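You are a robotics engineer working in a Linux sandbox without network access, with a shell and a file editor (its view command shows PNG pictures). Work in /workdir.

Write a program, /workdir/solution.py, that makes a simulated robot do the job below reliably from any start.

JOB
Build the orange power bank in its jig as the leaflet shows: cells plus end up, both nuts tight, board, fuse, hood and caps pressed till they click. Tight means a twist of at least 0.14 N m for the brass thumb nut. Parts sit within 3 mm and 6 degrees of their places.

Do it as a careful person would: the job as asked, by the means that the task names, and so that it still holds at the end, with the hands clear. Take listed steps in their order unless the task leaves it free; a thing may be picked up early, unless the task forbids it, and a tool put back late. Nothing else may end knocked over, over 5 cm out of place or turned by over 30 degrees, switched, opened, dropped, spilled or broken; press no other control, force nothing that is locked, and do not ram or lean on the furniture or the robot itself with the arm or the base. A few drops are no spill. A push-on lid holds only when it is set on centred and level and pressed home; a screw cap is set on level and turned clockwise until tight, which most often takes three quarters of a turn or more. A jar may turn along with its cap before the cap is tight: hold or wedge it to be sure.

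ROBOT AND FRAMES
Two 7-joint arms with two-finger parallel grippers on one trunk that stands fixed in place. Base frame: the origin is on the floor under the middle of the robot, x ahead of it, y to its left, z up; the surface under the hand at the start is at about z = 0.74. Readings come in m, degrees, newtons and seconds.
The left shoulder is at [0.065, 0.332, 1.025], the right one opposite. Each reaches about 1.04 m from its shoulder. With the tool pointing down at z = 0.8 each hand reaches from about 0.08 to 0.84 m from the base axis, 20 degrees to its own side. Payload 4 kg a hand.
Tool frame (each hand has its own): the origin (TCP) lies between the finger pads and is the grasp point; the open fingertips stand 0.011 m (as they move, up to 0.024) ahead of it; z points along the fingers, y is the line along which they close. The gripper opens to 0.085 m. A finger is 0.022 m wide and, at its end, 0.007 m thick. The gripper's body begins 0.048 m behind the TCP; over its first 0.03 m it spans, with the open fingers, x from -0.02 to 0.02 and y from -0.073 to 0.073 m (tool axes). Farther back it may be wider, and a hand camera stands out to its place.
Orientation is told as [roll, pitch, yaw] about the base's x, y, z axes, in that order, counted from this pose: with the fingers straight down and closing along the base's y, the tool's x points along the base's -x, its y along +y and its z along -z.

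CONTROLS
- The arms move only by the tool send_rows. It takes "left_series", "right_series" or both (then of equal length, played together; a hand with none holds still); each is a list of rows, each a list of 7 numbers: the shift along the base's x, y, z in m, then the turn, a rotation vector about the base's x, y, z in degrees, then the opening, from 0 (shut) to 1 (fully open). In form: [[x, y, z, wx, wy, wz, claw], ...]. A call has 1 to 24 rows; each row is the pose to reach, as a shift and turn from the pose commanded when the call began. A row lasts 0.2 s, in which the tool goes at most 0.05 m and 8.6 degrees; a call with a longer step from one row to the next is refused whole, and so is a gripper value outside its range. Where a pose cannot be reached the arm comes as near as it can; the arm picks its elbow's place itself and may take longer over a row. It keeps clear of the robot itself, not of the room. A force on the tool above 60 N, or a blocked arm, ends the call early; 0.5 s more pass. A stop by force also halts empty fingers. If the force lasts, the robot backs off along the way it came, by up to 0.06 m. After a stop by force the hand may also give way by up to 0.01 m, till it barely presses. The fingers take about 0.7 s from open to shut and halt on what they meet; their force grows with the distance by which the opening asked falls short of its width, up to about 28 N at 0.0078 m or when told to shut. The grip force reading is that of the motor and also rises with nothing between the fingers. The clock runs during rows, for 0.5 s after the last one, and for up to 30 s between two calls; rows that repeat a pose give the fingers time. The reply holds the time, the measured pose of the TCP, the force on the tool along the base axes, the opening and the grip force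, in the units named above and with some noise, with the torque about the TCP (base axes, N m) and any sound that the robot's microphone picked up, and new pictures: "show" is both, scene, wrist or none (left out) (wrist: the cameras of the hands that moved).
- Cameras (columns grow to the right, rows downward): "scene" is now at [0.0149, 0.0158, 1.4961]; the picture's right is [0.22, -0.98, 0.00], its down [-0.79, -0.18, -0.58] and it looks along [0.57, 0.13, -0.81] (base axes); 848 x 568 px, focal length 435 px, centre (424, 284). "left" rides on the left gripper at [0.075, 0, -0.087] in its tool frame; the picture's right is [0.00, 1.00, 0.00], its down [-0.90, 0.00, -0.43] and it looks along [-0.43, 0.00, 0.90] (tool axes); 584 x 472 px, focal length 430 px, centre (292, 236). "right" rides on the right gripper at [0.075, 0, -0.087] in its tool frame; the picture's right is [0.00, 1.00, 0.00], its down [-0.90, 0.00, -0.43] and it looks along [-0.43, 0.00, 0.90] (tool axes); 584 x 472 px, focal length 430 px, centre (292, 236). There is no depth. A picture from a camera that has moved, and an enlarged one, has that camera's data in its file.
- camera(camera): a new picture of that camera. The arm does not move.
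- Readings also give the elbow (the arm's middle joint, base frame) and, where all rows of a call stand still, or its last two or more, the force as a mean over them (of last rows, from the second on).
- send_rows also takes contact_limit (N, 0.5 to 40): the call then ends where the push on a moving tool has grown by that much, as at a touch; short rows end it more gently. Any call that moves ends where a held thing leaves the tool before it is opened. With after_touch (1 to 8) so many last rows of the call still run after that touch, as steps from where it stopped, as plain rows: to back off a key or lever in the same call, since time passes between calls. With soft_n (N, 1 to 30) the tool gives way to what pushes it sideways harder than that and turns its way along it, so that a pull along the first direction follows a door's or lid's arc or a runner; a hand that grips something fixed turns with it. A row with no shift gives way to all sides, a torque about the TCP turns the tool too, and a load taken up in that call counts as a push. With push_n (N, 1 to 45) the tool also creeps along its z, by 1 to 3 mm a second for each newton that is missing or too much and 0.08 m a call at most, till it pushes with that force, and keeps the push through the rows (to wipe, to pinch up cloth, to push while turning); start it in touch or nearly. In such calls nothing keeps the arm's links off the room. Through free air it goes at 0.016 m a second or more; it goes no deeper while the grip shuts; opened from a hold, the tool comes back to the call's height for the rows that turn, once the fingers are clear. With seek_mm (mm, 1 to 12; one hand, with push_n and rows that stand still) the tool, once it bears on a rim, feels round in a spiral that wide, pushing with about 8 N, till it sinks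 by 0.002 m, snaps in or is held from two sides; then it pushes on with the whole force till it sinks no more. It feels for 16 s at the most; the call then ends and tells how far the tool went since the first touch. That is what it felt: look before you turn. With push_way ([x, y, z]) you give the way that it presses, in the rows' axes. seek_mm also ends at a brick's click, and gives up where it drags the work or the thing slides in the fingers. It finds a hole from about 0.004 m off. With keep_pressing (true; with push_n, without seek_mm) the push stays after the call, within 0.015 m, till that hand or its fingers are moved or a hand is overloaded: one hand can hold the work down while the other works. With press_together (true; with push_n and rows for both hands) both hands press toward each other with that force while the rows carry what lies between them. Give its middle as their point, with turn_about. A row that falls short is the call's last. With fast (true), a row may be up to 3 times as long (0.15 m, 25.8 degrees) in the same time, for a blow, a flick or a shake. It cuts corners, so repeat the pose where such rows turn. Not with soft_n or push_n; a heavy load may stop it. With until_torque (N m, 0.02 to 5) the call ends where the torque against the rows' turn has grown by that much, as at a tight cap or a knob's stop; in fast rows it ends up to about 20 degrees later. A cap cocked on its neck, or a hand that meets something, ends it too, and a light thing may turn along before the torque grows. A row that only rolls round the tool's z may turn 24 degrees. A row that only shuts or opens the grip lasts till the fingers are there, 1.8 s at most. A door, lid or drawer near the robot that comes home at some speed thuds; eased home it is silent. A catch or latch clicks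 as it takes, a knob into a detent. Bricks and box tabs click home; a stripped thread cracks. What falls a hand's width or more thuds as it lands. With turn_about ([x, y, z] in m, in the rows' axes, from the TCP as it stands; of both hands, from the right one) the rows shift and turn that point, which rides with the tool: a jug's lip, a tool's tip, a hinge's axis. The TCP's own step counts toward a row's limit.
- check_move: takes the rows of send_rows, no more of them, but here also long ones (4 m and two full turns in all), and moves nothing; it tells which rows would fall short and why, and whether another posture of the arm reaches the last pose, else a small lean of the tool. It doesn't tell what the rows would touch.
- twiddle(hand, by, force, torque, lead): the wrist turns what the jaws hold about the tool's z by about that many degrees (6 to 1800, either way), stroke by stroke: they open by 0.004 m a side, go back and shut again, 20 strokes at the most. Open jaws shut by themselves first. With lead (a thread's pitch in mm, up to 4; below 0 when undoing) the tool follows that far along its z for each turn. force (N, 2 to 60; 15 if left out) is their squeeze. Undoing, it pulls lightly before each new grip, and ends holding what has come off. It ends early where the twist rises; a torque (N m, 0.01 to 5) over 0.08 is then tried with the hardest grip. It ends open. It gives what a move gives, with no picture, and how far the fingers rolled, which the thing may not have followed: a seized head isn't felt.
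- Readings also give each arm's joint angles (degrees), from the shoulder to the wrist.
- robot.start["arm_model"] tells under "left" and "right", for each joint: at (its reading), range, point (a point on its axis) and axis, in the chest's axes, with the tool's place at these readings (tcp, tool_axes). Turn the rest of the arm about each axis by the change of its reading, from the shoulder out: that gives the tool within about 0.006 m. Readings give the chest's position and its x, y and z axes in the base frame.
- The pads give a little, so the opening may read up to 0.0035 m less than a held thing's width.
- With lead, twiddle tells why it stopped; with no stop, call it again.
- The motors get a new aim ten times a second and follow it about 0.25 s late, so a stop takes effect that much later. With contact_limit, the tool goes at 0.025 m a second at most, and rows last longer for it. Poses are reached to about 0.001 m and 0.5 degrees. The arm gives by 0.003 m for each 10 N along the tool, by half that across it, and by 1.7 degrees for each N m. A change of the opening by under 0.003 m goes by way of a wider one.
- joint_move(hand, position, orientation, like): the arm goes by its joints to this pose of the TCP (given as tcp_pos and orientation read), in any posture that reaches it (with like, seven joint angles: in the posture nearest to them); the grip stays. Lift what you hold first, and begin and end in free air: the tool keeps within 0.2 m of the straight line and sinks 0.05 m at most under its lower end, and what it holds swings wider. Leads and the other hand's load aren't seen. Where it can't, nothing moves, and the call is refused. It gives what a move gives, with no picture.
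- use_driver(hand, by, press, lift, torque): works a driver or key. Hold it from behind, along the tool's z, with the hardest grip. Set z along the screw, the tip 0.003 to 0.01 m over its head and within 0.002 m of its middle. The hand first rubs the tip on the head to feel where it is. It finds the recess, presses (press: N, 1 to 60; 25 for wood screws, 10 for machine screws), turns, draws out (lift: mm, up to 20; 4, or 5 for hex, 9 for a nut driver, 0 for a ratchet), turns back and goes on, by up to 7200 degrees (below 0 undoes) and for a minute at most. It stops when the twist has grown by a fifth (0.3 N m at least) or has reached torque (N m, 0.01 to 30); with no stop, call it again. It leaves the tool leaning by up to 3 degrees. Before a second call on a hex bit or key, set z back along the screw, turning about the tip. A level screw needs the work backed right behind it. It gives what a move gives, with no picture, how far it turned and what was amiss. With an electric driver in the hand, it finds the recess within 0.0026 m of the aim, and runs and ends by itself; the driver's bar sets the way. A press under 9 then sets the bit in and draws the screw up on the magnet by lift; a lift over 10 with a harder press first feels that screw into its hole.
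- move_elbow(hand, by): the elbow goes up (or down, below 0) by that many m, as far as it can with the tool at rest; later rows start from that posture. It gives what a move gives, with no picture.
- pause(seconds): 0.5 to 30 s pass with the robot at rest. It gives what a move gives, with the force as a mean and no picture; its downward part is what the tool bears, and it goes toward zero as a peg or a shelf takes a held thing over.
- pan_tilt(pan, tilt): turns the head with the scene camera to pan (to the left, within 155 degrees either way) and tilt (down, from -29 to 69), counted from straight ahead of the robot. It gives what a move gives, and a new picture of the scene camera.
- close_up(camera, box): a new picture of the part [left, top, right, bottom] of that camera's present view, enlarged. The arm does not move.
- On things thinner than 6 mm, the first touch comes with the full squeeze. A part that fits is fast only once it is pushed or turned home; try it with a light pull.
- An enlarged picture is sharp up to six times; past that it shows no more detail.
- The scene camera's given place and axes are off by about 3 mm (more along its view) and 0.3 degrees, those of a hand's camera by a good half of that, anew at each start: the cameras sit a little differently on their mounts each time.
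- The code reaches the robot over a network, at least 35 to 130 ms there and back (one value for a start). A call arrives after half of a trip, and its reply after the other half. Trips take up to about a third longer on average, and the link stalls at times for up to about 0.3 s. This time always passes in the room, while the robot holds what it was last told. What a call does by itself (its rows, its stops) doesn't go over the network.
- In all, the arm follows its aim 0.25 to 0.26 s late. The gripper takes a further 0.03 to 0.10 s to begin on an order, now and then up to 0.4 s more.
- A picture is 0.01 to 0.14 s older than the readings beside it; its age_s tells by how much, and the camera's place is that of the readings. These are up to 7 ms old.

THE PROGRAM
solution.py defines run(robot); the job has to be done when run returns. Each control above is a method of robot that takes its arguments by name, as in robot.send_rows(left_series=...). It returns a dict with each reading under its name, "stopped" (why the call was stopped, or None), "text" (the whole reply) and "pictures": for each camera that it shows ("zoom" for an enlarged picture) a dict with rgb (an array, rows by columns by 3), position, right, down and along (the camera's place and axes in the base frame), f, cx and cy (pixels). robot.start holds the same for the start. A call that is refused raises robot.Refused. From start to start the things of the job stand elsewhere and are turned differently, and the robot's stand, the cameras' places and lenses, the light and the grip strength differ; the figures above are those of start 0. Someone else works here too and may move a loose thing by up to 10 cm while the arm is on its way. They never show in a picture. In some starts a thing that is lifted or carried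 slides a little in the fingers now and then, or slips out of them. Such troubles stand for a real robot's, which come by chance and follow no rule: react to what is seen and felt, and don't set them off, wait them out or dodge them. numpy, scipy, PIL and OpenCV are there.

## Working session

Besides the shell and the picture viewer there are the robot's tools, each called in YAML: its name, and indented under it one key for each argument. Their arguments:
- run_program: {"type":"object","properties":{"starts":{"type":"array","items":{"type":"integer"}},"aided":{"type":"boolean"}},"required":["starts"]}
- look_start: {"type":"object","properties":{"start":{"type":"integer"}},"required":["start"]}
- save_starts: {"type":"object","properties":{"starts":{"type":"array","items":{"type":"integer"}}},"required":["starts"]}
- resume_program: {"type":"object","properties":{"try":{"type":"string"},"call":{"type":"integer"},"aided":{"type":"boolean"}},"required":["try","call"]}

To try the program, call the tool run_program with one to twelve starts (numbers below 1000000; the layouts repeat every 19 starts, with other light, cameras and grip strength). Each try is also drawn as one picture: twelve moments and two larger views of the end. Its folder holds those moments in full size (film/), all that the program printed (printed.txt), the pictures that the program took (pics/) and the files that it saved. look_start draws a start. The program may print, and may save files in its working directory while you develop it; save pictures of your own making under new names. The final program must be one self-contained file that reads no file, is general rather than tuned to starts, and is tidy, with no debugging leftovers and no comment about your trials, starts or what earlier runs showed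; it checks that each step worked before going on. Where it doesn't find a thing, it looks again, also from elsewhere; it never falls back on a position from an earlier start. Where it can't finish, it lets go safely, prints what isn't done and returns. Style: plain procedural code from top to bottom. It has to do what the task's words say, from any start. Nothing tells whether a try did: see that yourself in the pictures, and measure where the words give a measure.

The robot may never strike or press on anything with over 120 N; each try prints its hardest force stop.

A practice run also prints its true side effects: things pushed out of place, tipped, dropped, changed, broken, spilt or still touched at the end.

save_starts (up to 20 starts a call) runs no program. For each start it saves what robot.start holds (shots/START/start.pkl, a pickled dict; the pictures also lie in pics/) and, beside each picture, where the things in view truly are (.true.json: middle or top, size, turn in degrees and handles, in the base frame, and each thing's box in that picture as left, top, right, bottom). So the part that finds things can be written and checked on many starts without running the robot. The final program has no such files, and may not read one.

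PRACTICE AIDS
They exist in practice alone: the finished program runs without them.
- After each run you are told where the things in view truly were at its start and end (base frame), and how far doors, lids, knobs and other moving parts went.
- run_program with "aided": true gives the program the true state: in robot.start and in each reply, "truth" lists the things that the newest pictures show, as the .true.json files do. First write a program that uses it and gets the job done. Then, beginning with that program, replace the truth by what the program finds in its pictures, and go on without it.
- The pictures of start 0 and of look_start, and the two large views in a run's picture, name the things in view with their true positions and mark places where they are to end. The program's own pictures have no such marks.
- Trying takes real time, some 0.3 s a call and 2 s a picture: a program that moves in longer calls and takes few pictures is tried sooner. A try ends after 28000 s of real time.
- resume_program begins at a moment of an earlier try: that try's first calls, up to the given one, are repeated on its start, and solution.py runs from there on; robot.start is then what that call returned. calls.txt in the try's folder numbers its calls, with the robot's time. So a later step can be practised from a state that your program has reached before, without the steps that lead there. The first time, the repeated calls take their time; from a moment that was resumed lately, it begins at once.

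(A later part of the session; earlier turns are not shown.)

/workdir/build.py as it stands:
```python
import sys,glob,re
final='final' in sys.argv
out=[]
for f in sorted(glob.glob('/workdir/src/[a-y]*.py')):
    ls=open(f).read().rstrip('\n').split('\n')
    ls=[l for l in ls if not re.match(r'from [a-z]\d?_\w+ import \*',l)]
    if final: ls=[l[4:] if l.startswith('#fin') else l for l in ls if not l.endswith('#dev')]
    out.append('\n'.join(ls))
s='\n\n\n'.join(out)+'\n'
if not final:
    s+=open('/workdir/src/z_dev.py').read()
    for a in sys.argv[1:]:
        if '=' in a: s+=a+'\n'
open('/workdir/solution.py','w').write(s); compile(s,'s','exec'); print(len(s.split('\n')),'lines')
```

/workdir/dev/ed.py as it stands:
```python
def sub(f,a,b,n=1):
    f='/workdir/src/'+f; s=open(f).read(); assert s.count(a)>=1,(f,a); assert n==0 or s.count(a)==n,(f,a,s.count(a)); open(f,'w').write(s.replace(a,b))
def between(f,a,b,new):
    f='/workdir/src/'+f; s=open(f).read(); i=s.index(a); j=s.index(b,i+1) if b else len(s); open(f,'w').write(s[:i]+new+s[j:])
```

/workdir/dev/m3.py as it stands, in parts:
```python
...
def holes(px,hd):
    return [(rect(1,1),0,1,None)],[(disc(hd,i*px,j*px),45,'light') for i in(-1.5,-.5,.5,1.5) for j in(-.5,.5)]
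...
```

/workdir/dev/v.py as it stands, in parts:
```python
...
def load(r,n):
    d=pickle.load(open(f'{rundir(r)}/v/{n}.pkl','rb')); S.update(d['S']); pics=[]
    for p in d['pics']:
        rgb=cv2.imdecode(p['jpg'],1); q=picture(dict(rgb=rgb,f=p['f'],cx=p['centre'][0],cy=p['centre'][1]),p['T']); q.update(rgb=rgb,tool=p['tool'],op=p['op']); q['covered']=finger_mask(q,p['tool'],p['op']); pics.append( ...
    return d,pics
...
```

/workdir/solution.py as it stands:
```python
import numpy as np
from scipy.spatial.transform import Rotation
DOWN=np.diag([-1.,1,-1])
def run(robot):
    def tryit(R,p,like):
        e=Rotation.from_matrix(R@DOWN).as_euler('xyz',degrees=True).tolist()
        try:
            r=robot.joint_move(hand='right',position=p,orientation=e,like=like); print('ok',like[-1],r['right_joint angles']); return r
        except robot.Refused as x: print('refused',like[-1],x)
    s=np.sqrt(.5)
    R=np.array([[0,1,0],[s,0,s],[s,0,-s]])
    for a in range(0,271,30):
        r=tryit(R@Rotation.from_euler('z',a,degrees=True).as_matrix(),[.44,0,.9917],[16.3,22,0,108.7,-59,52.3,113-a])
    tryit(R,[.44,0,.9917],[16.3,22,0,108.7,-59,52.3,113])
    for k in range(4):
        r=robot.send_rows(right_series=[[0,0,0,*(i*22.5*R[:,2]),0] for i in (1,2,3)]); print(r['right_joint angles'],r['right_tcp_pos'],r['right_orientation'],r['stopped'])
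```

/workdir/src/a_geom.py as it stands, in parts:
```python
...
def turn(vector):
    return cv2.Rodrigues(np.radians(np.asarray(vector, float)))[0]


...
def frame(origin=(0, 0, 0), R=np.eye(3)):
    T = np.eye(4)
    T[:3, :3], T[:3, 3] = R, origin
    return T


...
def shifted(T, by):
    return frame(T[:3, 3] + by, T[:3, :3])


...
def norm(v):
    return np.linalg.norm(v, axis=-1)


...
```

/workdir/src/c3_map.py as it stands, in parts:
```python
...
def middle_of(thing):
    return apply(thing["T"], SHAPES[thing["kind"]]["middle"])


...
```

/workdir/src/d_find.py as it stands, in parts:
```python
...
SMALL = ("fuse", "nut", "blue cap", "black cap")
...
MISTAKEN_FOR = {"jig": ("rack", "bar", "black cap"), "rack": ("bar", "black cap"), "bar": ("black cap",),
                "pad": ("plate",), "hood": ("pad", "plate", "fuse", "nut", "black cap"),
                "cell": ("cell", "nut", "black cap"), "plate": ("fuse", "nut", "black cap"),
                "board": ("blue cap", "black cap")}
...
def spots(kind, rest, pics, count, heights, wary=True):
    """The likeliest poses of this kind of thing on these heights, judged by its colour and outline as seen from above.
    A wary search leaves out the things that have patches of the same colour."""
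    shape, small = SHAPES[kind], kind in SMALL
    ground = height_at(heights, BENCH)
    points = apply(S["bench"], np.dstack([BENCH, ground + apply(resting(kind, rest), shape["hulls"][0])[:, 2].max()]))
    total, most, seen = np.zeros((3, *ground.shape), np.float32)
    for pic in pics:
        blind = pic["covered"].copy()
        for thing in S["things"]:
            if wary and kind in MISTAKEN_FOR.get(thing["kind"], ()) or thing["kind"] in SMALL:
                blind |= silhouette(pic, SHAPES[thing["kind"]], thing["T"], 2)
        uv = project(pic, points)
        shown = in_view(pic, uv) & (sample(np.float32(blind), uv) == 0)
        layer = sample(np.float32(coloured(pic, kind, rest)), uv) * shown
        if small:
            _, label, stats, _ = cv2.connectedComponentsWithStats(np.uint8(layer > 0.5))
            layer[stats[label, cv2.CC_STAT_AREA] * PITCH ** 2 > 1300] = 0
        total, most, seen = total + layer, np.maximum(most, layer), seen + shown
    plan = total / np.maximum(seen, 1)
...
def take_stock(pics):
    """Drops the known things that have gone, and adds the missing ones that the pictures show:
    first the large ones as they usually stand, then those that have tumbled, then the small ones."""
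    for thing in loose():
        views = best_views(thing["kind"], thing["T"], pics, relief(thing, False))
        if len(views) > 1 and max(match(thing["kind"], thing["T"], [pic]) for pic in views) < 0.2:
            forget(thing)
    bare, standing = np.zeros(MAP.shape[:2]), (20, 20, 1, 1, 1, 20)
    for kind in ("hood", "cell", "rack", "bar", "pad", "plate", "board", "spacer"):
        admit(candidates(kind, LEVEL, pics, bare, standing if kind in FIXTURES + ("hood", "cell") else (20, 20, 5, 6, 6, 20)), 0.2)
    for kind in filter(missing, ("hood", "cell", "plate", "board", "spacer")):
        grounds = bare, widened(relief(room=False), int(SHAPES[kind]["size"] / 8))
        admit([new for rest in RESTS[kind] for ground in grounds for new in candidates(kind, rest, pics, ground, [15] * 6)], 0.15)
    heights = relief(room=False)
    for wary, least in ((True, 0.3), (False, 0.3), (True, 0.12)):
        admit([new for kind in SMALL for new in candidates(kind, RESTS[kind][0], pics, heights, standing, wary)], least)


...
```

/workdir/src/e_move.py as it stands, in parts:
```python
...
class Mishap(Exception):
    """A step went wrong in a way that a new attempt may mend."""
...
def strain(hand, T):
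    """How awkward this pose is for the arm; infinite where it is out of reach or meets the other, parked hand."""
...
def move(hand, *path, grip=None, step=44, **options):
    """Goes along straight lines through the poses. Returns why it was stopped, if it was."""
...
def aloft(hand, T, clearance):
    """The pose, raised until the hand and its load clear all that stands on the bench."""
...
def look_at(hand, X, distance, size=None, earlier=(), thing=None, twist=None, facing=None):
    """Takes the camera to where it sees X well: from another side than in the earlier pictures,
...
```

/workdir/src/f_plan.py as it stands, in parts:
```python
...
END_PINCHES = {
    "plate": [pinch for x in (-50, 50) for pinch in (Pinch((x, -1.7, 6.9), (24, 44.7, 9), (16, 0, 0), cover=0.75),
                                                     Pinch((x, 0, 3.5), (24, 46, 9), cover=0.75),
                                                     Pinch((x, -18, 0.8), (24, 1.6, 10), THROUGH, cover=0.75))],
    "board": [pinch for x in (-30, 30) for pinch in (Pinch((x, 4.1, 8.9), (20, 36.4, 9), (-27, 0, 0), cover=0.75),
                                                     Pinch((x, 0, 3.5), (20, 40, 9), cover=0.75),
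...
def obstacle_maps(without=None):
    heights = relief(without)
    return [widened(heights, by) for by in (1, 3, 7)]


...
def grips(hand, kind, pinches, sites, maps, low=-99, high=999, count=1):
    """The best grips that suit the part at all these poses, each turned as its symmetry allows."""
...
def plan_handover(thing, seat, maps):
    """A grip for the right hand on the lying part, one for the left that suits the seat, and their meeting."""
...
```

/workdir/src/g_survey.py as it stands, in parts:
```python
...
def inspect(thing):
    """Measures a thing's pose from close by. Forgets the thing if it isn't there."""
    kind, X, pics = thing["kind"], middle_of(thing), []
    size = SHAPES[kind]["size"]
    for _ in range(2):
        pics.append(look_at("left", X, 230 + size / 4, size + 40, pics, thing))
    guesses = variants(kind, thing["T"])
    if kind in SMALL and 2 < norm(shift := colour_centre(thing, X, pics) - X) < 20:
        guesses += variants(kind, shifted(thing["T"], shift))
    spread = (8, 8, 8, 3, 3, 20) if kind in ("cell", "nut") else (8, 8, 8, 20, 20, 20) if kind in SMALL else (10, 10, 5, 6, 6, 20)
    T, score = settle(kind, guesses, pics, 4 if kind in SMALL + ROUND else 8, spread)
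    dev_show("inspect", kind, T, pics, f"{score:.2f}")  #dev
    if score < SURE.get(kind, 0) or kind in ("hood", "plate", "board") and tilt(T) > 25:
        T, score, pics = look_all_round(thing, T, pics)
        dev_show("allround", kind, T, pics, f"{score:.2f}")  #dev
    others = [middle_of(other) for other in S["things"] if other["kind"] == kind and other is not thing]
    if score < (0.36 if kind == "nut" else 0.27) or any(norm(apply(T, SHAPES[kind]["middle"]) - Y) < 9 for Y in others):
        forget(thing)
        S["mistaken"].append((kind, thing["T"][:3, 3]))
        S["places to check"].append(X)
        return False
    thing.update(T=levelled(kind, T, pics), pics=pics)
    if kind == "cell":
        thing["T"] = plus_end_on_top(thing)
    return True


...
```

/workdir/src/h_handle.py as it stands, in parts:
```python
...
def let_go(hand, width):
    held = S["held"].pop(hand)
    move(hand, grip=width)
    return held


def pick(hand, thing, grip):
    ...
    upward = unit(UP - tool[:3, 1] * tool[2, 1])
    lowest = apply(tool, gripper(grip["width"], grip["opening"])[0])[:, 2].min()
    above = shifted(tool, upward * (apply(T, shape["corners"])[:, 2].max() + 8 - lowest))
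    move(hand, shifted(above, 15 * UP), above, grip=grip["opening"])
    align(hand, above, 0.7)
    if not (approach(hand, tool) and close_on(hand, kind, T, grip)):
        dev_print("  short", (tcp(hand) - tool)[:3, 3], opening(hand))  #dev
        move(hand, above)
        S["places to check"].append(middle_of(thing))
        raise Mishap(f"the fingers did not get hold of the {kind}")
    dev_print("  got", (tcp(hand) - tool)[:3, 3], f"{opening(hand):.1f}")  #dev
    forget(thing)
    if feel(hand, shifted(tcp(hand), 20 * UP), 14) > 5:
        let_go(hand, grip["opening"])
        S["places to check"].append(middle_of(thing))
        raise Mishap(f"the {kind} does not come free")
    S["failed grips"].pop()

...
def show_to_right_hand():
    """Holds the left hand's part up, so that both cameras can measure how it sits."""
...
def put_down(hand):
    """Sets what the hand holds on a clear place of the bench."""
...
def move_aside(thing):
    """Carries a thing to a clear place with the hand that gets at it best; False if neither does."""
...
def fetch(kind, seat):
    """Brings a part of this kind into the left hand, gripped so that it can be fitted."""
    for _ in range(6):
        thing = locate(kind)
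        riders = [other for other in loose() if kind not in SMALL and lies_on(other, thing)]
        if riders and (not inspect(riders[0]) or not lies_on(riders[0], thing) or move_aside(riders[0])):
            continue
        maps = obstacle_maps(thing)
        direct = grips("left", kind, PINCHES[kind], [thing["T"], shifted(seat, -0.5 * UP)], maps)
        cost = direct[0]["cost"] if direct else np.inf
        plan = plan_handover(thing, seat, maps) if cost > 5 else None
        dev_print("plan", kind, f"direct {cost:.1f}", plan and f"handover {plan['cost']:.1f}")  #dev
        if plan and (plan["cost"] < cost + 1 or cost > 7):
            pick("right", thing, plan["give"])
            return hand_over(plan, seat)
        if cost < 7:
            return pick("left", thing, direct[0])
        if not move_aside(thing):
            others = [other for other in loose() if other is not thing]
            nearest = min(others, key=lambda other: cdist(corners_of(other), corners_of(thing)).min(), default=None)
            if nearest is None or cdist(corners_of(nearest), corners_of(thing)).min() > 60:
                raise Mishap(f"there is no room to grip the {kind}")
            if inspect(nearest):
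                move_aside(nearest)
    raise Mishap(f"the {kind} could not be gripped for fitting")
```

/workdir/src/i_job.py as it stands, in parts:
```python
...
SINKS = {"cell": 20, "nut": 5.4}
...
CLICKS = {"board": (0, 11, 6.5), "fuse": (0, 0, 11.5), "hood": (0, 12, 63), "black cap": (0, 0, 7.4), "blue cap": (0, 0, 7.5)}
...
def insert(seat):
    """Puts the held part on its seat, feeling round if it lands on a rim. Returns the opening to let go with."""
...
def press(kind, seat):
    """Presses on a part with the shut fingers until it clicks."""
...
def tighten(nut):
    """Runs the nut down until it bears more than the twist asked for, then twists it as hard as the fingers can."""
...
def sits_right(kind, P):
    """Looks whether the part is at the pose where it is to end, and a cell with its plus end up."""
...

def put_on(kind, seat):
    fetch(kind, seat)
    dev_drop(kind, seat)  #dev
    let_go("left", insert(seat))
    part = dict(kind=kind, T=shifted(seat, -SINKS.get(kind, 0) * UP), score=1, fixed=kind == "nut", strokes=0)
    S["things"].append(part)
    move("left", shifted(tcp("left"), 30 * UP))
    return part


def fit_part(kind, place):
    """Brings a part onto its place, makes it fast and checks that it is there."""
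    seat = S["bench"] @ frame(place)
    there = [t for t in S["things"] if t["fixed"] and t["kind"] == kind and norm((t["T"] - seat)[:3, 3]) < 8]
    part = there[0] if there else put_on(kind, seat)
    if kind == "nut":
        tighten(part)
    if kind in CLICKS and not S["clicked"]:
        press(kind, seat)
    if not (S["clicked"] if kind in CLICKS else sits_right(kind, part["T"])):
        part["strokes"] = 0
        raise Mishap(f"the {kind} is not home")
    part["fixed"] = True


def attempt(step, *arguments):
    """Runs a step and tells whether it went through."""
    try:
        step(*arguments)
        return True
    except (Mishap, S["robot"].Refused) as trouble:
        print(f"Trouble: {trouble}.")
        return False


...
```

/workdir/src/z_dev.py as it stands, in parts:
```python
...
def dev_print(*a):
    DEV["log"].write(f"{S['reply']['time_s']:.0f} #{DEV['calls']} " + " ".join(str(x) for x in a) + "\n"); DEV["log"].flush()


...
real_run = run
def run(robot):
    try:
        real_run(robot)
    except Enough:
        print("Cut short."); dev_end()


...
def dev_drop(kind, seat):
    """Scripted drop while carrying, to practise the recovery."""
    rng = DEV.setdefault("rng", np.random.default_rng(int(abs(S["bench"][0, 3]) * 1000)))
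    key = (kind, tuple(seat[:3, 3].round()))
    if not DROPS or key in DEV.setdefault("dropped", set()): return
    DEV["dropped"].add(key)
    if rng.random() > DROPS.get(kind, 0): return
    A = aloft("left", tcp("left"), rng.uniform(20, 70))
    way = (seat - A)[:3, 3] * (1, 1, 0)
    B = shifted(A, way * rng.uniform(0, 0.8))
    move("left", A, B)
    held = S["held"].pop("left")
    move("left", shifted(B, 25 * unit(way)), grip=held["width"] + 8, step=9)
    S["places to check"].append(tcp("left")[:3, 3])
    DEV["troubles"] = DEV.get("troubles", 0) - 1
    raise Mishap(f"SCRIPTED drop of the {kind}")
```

```bash
cd /workdir/dev; python - <<'E'
from ed import *
sub('d_find.py','''            if wary and kind in MISTAKEN_FOR.get(thing["kind"], ()) or thing["kind"] in SMALL:
''','''            alike = kind in MISTAKEN_FOR.get(thing["kind"], ())
            if alike and (wary or thing["kind"] == "rack") or thing["kind"] in SMALL:
''')
sub('d_find.py','''    """The likeliest poses of this kind of thing on these heights, judged by its colour and outline as seen from above.
    A wary search leaves out the things that have patches of the same colour."""''','''    """The likeliest poses of this kind of thing on these heights, judged by its colour and outline as seen from above.
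    A wary search leaves out all things that have patches of that colour, a bold one only the rack with its holes."""''')
sub('d_find.py','(False, 0.3)','(False, 0.33)')
sub('g_survey.py','''    for _ in range(2):
        pics.append(look_at("left", X, 230''','''    for _ in range(3 if kind == "black cap" else 2):
        pics.append(look_at("left", X, 230''')
sub('h_handle.py','''        S["places to check"].append(middle_of(thing))
        raise Mishap(f"the {kind} does not come free")''','''        S["things"].append({**thing, "stuck": True})
        move(hand, above)
        raise Mishap(f"the {kind} does not come free")''')
sub('h_handle.py','''            continue
        maps = obstacle_maps(thing)
''','''            continue
        if thing.get("misfit") and move_aside(thing):
            continue
        maps = obstacle_maps(thing)
''')
between('i_job.py','def put_on(','def attempt(','''def put_on(kind, seat):
    fetch(kind, seat)
    dev_drop(kind, seat)  #dev
    let_go("left", insert(seat))
    part = dict(kind=kind, T=shifted(seat, -SINKS.get(kind, 0) * UP), score=1, fixed=kind == "nut")
    S["things"].append(part)
    move("left", shifted(tcp("left"), 30 * UP))
    return part


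def fit_part(kind, place):
    """Brings a part onto its place, makes it fast and checks that it is there. A small part
    that did not go home is a misfit: it goes back to the bench, where its pose is seen best."""
    seat = S["bench"] @ frame(place)
    home, S["clicked"] = shifted(seat, -SINKS.get(kind, 0) * UP), False
    there = [t for t in S["things"] if t["kind"] == kind and (t["fixed"] or t.get("stuck")) and norm((t["T"] - home)[:3, 3]) < 5]
    part = there[0] if there else put_on(kind, seat)
    part.update(T=home, strokes=part.get("strokes", 0))
    if kind == "nut":
        tighten(part)
    if kind in CLICKS and not S["clicked"]:
        press(kind, seat)
    if not (S["clicked"] if kind in CLICKS and not there else sits_right(kind, home)):
        part.update(strokes=0, stuck=False, misfit=kind in SMALL)
        raise Mishap(f"the {kind} is not home")
    part["fixed"] = True


''')
E
cd ..; python build.py RESUME='"/workdir/runs/034_start49/v/cp744.pkl"' MAX_TROUBLES=4 STOP_AFTER=13; ls runs/034_start49/v | grep cp | tr '\n' ' '; cd dev; python - <<'E'
from v import *
d,pics=load('49',58)
th=[t for t in S['things'] if t['kind']=='board'][0]; th['T']=d['items'][0][1]; seat=S['bench']@frame((0,0,83))
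maps=obstacle_maps(th); p=plan_handover(th,seat,maps)
print(p and (p['cost'],p['give'],p['take']))
print([ (h,[round(g['cost'],1) for g in grips(h,'board',END_PINCHES['board'],[th['T']],maps,count=4)]) for h in OTHER])
E
```

```text
1740 lines
cp118.pkl cp151.pkl cp189.pkl cp222.pkl cp257.pkl cp292.pkl cp339.pkl cp372.pkl cp404.pkl cp443.pkl cp569.pkl cp700.pkl cp721.pkl cp744.pkl cp780.pkl cp806.pkl cp83.pkl cp833.pkl cp860.pkl cp887.pkl cp913.pkl None
[('left', [np.float64(0.5), np.float64(0.9), np.float64(0.9), np.float64(1.5)]), ('right', [])]
```

resume_program:
  try: "034_start49"
  call: 744

```text
start 49: the program ran to its end; ended at 1157 s after 41 calls; force stops 0; side effects: none; picture: runs/037_start49/film.png
truly, at the start (base frame, m): teal cell middle [0.686, 0.39, 0.775], turned -130.0 degrees; teal cell middle [0.686, 0.35, 0.775], turned -93.0 degrees; teal cell middle [0.686, 0.31, 0.775], turned -56.0 degrees; teal cell middle [0.686, 0.27, 0.775], turned -19.0 degrees; teal cell middle [0.644, 0.39, 0.775], turned 18.0 degrees; teal cell middle [0.644, 0.35, 0.775], turned 55.0 degrees; teal cell middle [0.644, 0.31, 0.775], turned 92.0 degrees; teal cell middle [0.644, 0.27, 0.775], turned 129.0 degrees; white cell spacer middle [0.5, -0.035, 0.746], turned -88.0 degrees; red contact plate middle [0.464, 0.383, 0.754], turned -18.0 degrees; brass thumb nut middle [0.696, 0.075, 0.745], turned 167.0 degrees; brass thumb nut middle [0.603, 0.103, 0.745], turned -110.0 degrees; blue control board middle [0.585, 0.339, 0.757], turned -84.0 degrees; yellow fuse middle [0.462, -0.063, 0.743], turned -109.0 degrees; orange hood middle [0.702, -0.09, 0.771], turned -103.0 degrees; blue button cap middle [0.653, 0.026, 0.746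], turned 27.0 degrees
truly, at the end (base frame, m): teal cell middle [0.612, 0.192, 0.751], turned -81.0 degrees; teal cell middle [0.528, 0.191, 0.78], turned 42.0 degrees; teal cell middle [0.528, 0.119, 0.78], turned 46.0 degrees; teal cell middle [0.528, 0.167, 0.78], turned 127.0 degrees; white cell spacer middle [0.54, 0.155, 0.807], turned -90.0 degrees; red contact plate middle [0.54, 0.155, 0.821], turned -90.0 degrees; brass thumb nut middle [0.549, 0.098, 0.82], turned 137.0 degrees; brass thumb nut middle [0.548, 0.212, 0.82], turned -88.0 degrees; blue control board middle [0.54, 0.155, 0.831], turned -90.0 degrees; yellow fuse middle [0.462, -0.063, 0.743], turned -109.0 degrees; orange hood middle [0.702, -0.09, 0.771], turned -103.0 degrees; blue button cap middle [0.653, 0.026, 0.746], turned 27.0 degrees; black dust cap middle [0.385, 0.05, 0.746], turned 114.0 degrees; black dust cap middle [0.56, -0.199, 0.746], turned 52.0 degrees; black cell case middle [0.54, 0.155, 0.783], turned -90.0 degrees; power bank leaflet middle [0.874, 0.155, 0.873], turned -90.0 degrees
[1157s] Cut short.
```

```bash
cd /workdir; cut -c1-200 runs/037_start49/log.txt; grep -a 'seated' runs/034_start49/log.txt | cut -c1-150; cat runs/034_start49/printed.txt | tail -3; ls runs/034_start49
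```

```text
1093 #746 ==== step 13 board cpu 2
1113 #757 stock v1 hood [245 163  32] 0.86; black cap [ 105 -154    5] 0.60; blue cap [129 114   6] 0.59; fuse [218 -76   3] 0.49; black cap [354  20   6] 0.42; board [-3 -4 94] 0.59 missing {}
1130 #763   inspect v2 board 0.72 [-3.1 -3.7 93.6] yaw -1.1 tilt 16.1
1130 #763 plan board direct 1.7 None
1130 #763 pick left board cost 1.7 lean 16 open 17
1136 #767   hover v3 board 0.87 [-3.2 -3.7 93.7] yaw -1.1 tilt 15.3
1143 #773   got [-0.7 -0.3  0.3] 7.1
1148 #777   held v4 board 0.73 [-0.7 -0.1 -0.3][ 0.  -0.3 -0. ] [ -1.3   1.1 115.6] yaw -0.1 tilt 0.4
1155 #783   > heard: snap
1155 #783   push 4 [-0.1  0.5 -0.1] [1.9, 1.5, 2.7] True
1157 #785 ==== step 14 fuse cpu 15
1157 #785 !! Cut short.
1157 #785 end real 84 cpu 15
216 #118   seated v5 cell 0.55 [-0.4  0.4  0.7] [1.  0.6 0.3] [-36.9  11.2  41. ] yaw 0.3 tilt 1.2
261 #151   seated v9 cell 0.54 [-0.6 -0.2  0.8] [-0.1  0.5  0.5] [-11.8  11.1  41. ] yaw 0.5 tilt 0.5
316 #189   seated v13 cell 0.60 [ 0.1 -0.6  0.7] [-0.7  0.1 -0.4] [13. 12. 41.] yaw -0.4 tilt 0.7
359 #222   seated v17 cell 0.55 [0.6 0.5 0.7] [-0.7  1.1 -0.5] [35.8 12.  40.9] yaw -0.5 tilt 1.3
403 #257   seated v21 cell 0.59 [0.9 0.7 0.6] [-1.2  0.8 -0.3] [-36.  -11.6  40.9] yaw -0.3 tilt 1.5
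446 #292   seated v25 cell 0.61 [0.9 0.4 0.5] [ 0.1  0.4 -0.3] [-12.5 -11.3  40.7] yaw -0.3 tilt 0.4
520 #339   seated v31 cell 0.59 [-0.1  0.8  0.5] [-1.2 -0.4 -0.2] [ 11.9 -11.9  40.7] yaw -0.2 tilt 1.3
562 #372   seated v35 cell 0.56 [ 0.5 -0.2  0.4] [ 0.6  2.  -0.8] [ 35.9 -12.6  40.7] yaw -0.8 tilt 2.1
605 #404   seated v39 spacer 0.96 [-0.5  0.2  1.2] [ 0.3 -5.  -0.3] [-0.1 -0.5 68.7] yaw -0.3 tilt 5.0
653 #443   seated v43 plate 0.86 [-0.5  0.9  0.4] [-0.2 -2.3 -0.3] [-0.9 -0.5 81.1] yaw -0.3 tilt 2.3
849 #569   seated v47 nut 0.70 [-0.6  0.3 -0.3] [ 0.9 -0.1  0.1] [-57.3   8.4  79.3] yaw 0.1 tilt 0.9
1041 #700   seated v51 nut 0.54 [-0.3  0.2  0. ] [-0.8 -0.3  0.3] [56.8  8.7 79.6] yaw 0.3 tilt 0.9
1067 #721   seated v52 nut 0.69 [-0.6  0.6 -0.2] [ 1.1 -0.2  0. ] [-57.6   8.4  79.4] yaw 0.0 tilt 1.1
[1431s] Trouble: there is no room to grip the board.
[1482s] Trouble: there is no room to grip the board.
[1497s] Not done: board, fuse, hood, black cap, black cap, blue cap.
calls.txt
film
film.png
log.txt
pics
printed.txt
solution.py
v
```

View /workdir/runs/037_start49/film.png

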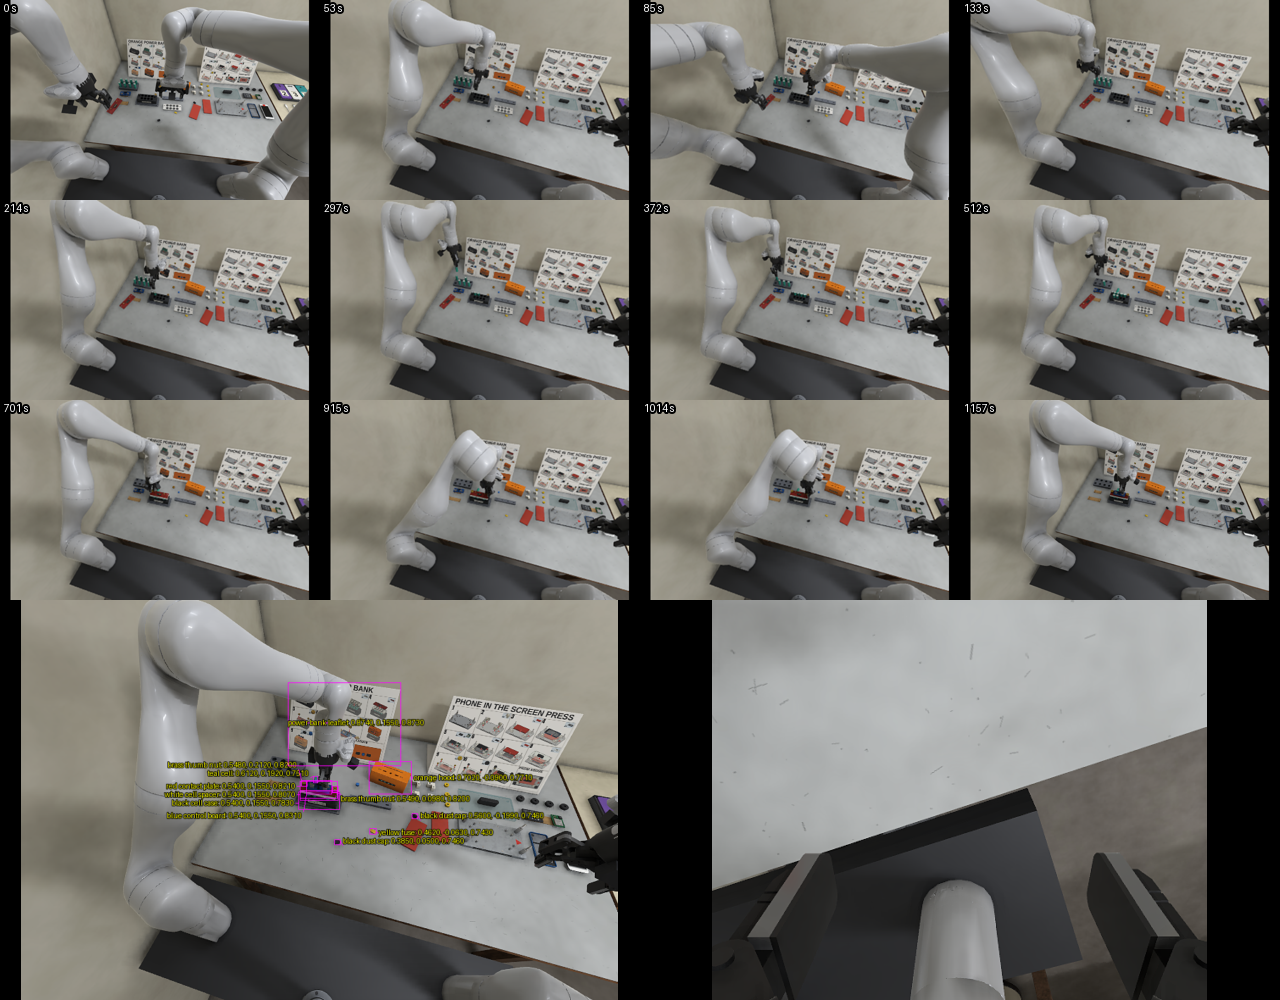

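```bash
cd /workdir; cat >> src/z_dev.py <<'E'


DRILL = None


def drill_part(kind, place):
    seat = S["bench"] @ frame(place)
    fetch(kind, seat)
    dev_drop(kind, seat)
    show_to_right_hand()
    put_down("left")
    S["things"][-1]["fixed"] = True
    dev_print("!! recovered", kind)
E
cd dev; python - <<'E'
from ed import *
sub('z_dev.py','''    try:
        real_run(robot)''','''    if DRILL:
        STEPS[:] = [(k, dict(STEPS)[k]) for k in DRILL]; globals()["fit_part"] = drill_part
    try:
        real_run(robot)''')
sub('z_dev.py','''    move("left", A, B)
''','''    if DRILL:
        B = aloft("left", frame(B[:3, 3], turn(rng.uniform(-35, 35, 3) * (1, 1, 0)) @ B[:3, :3]), 15)
        if strain("left", B) == np.inf: B = frame(B[:3, 3], A[:3, :3])
    move("left", A, B)
''')
E
cd ..; python build.py 'DRILL=["board","plate","hood","black cap","cell","spacer","fuse","blue cap","nut"]' 'DROPS={k:1 for k in SHAPES}' MAX_TIME=2500 MAX_TROUBLES=12
```

```text
1759 lines
```

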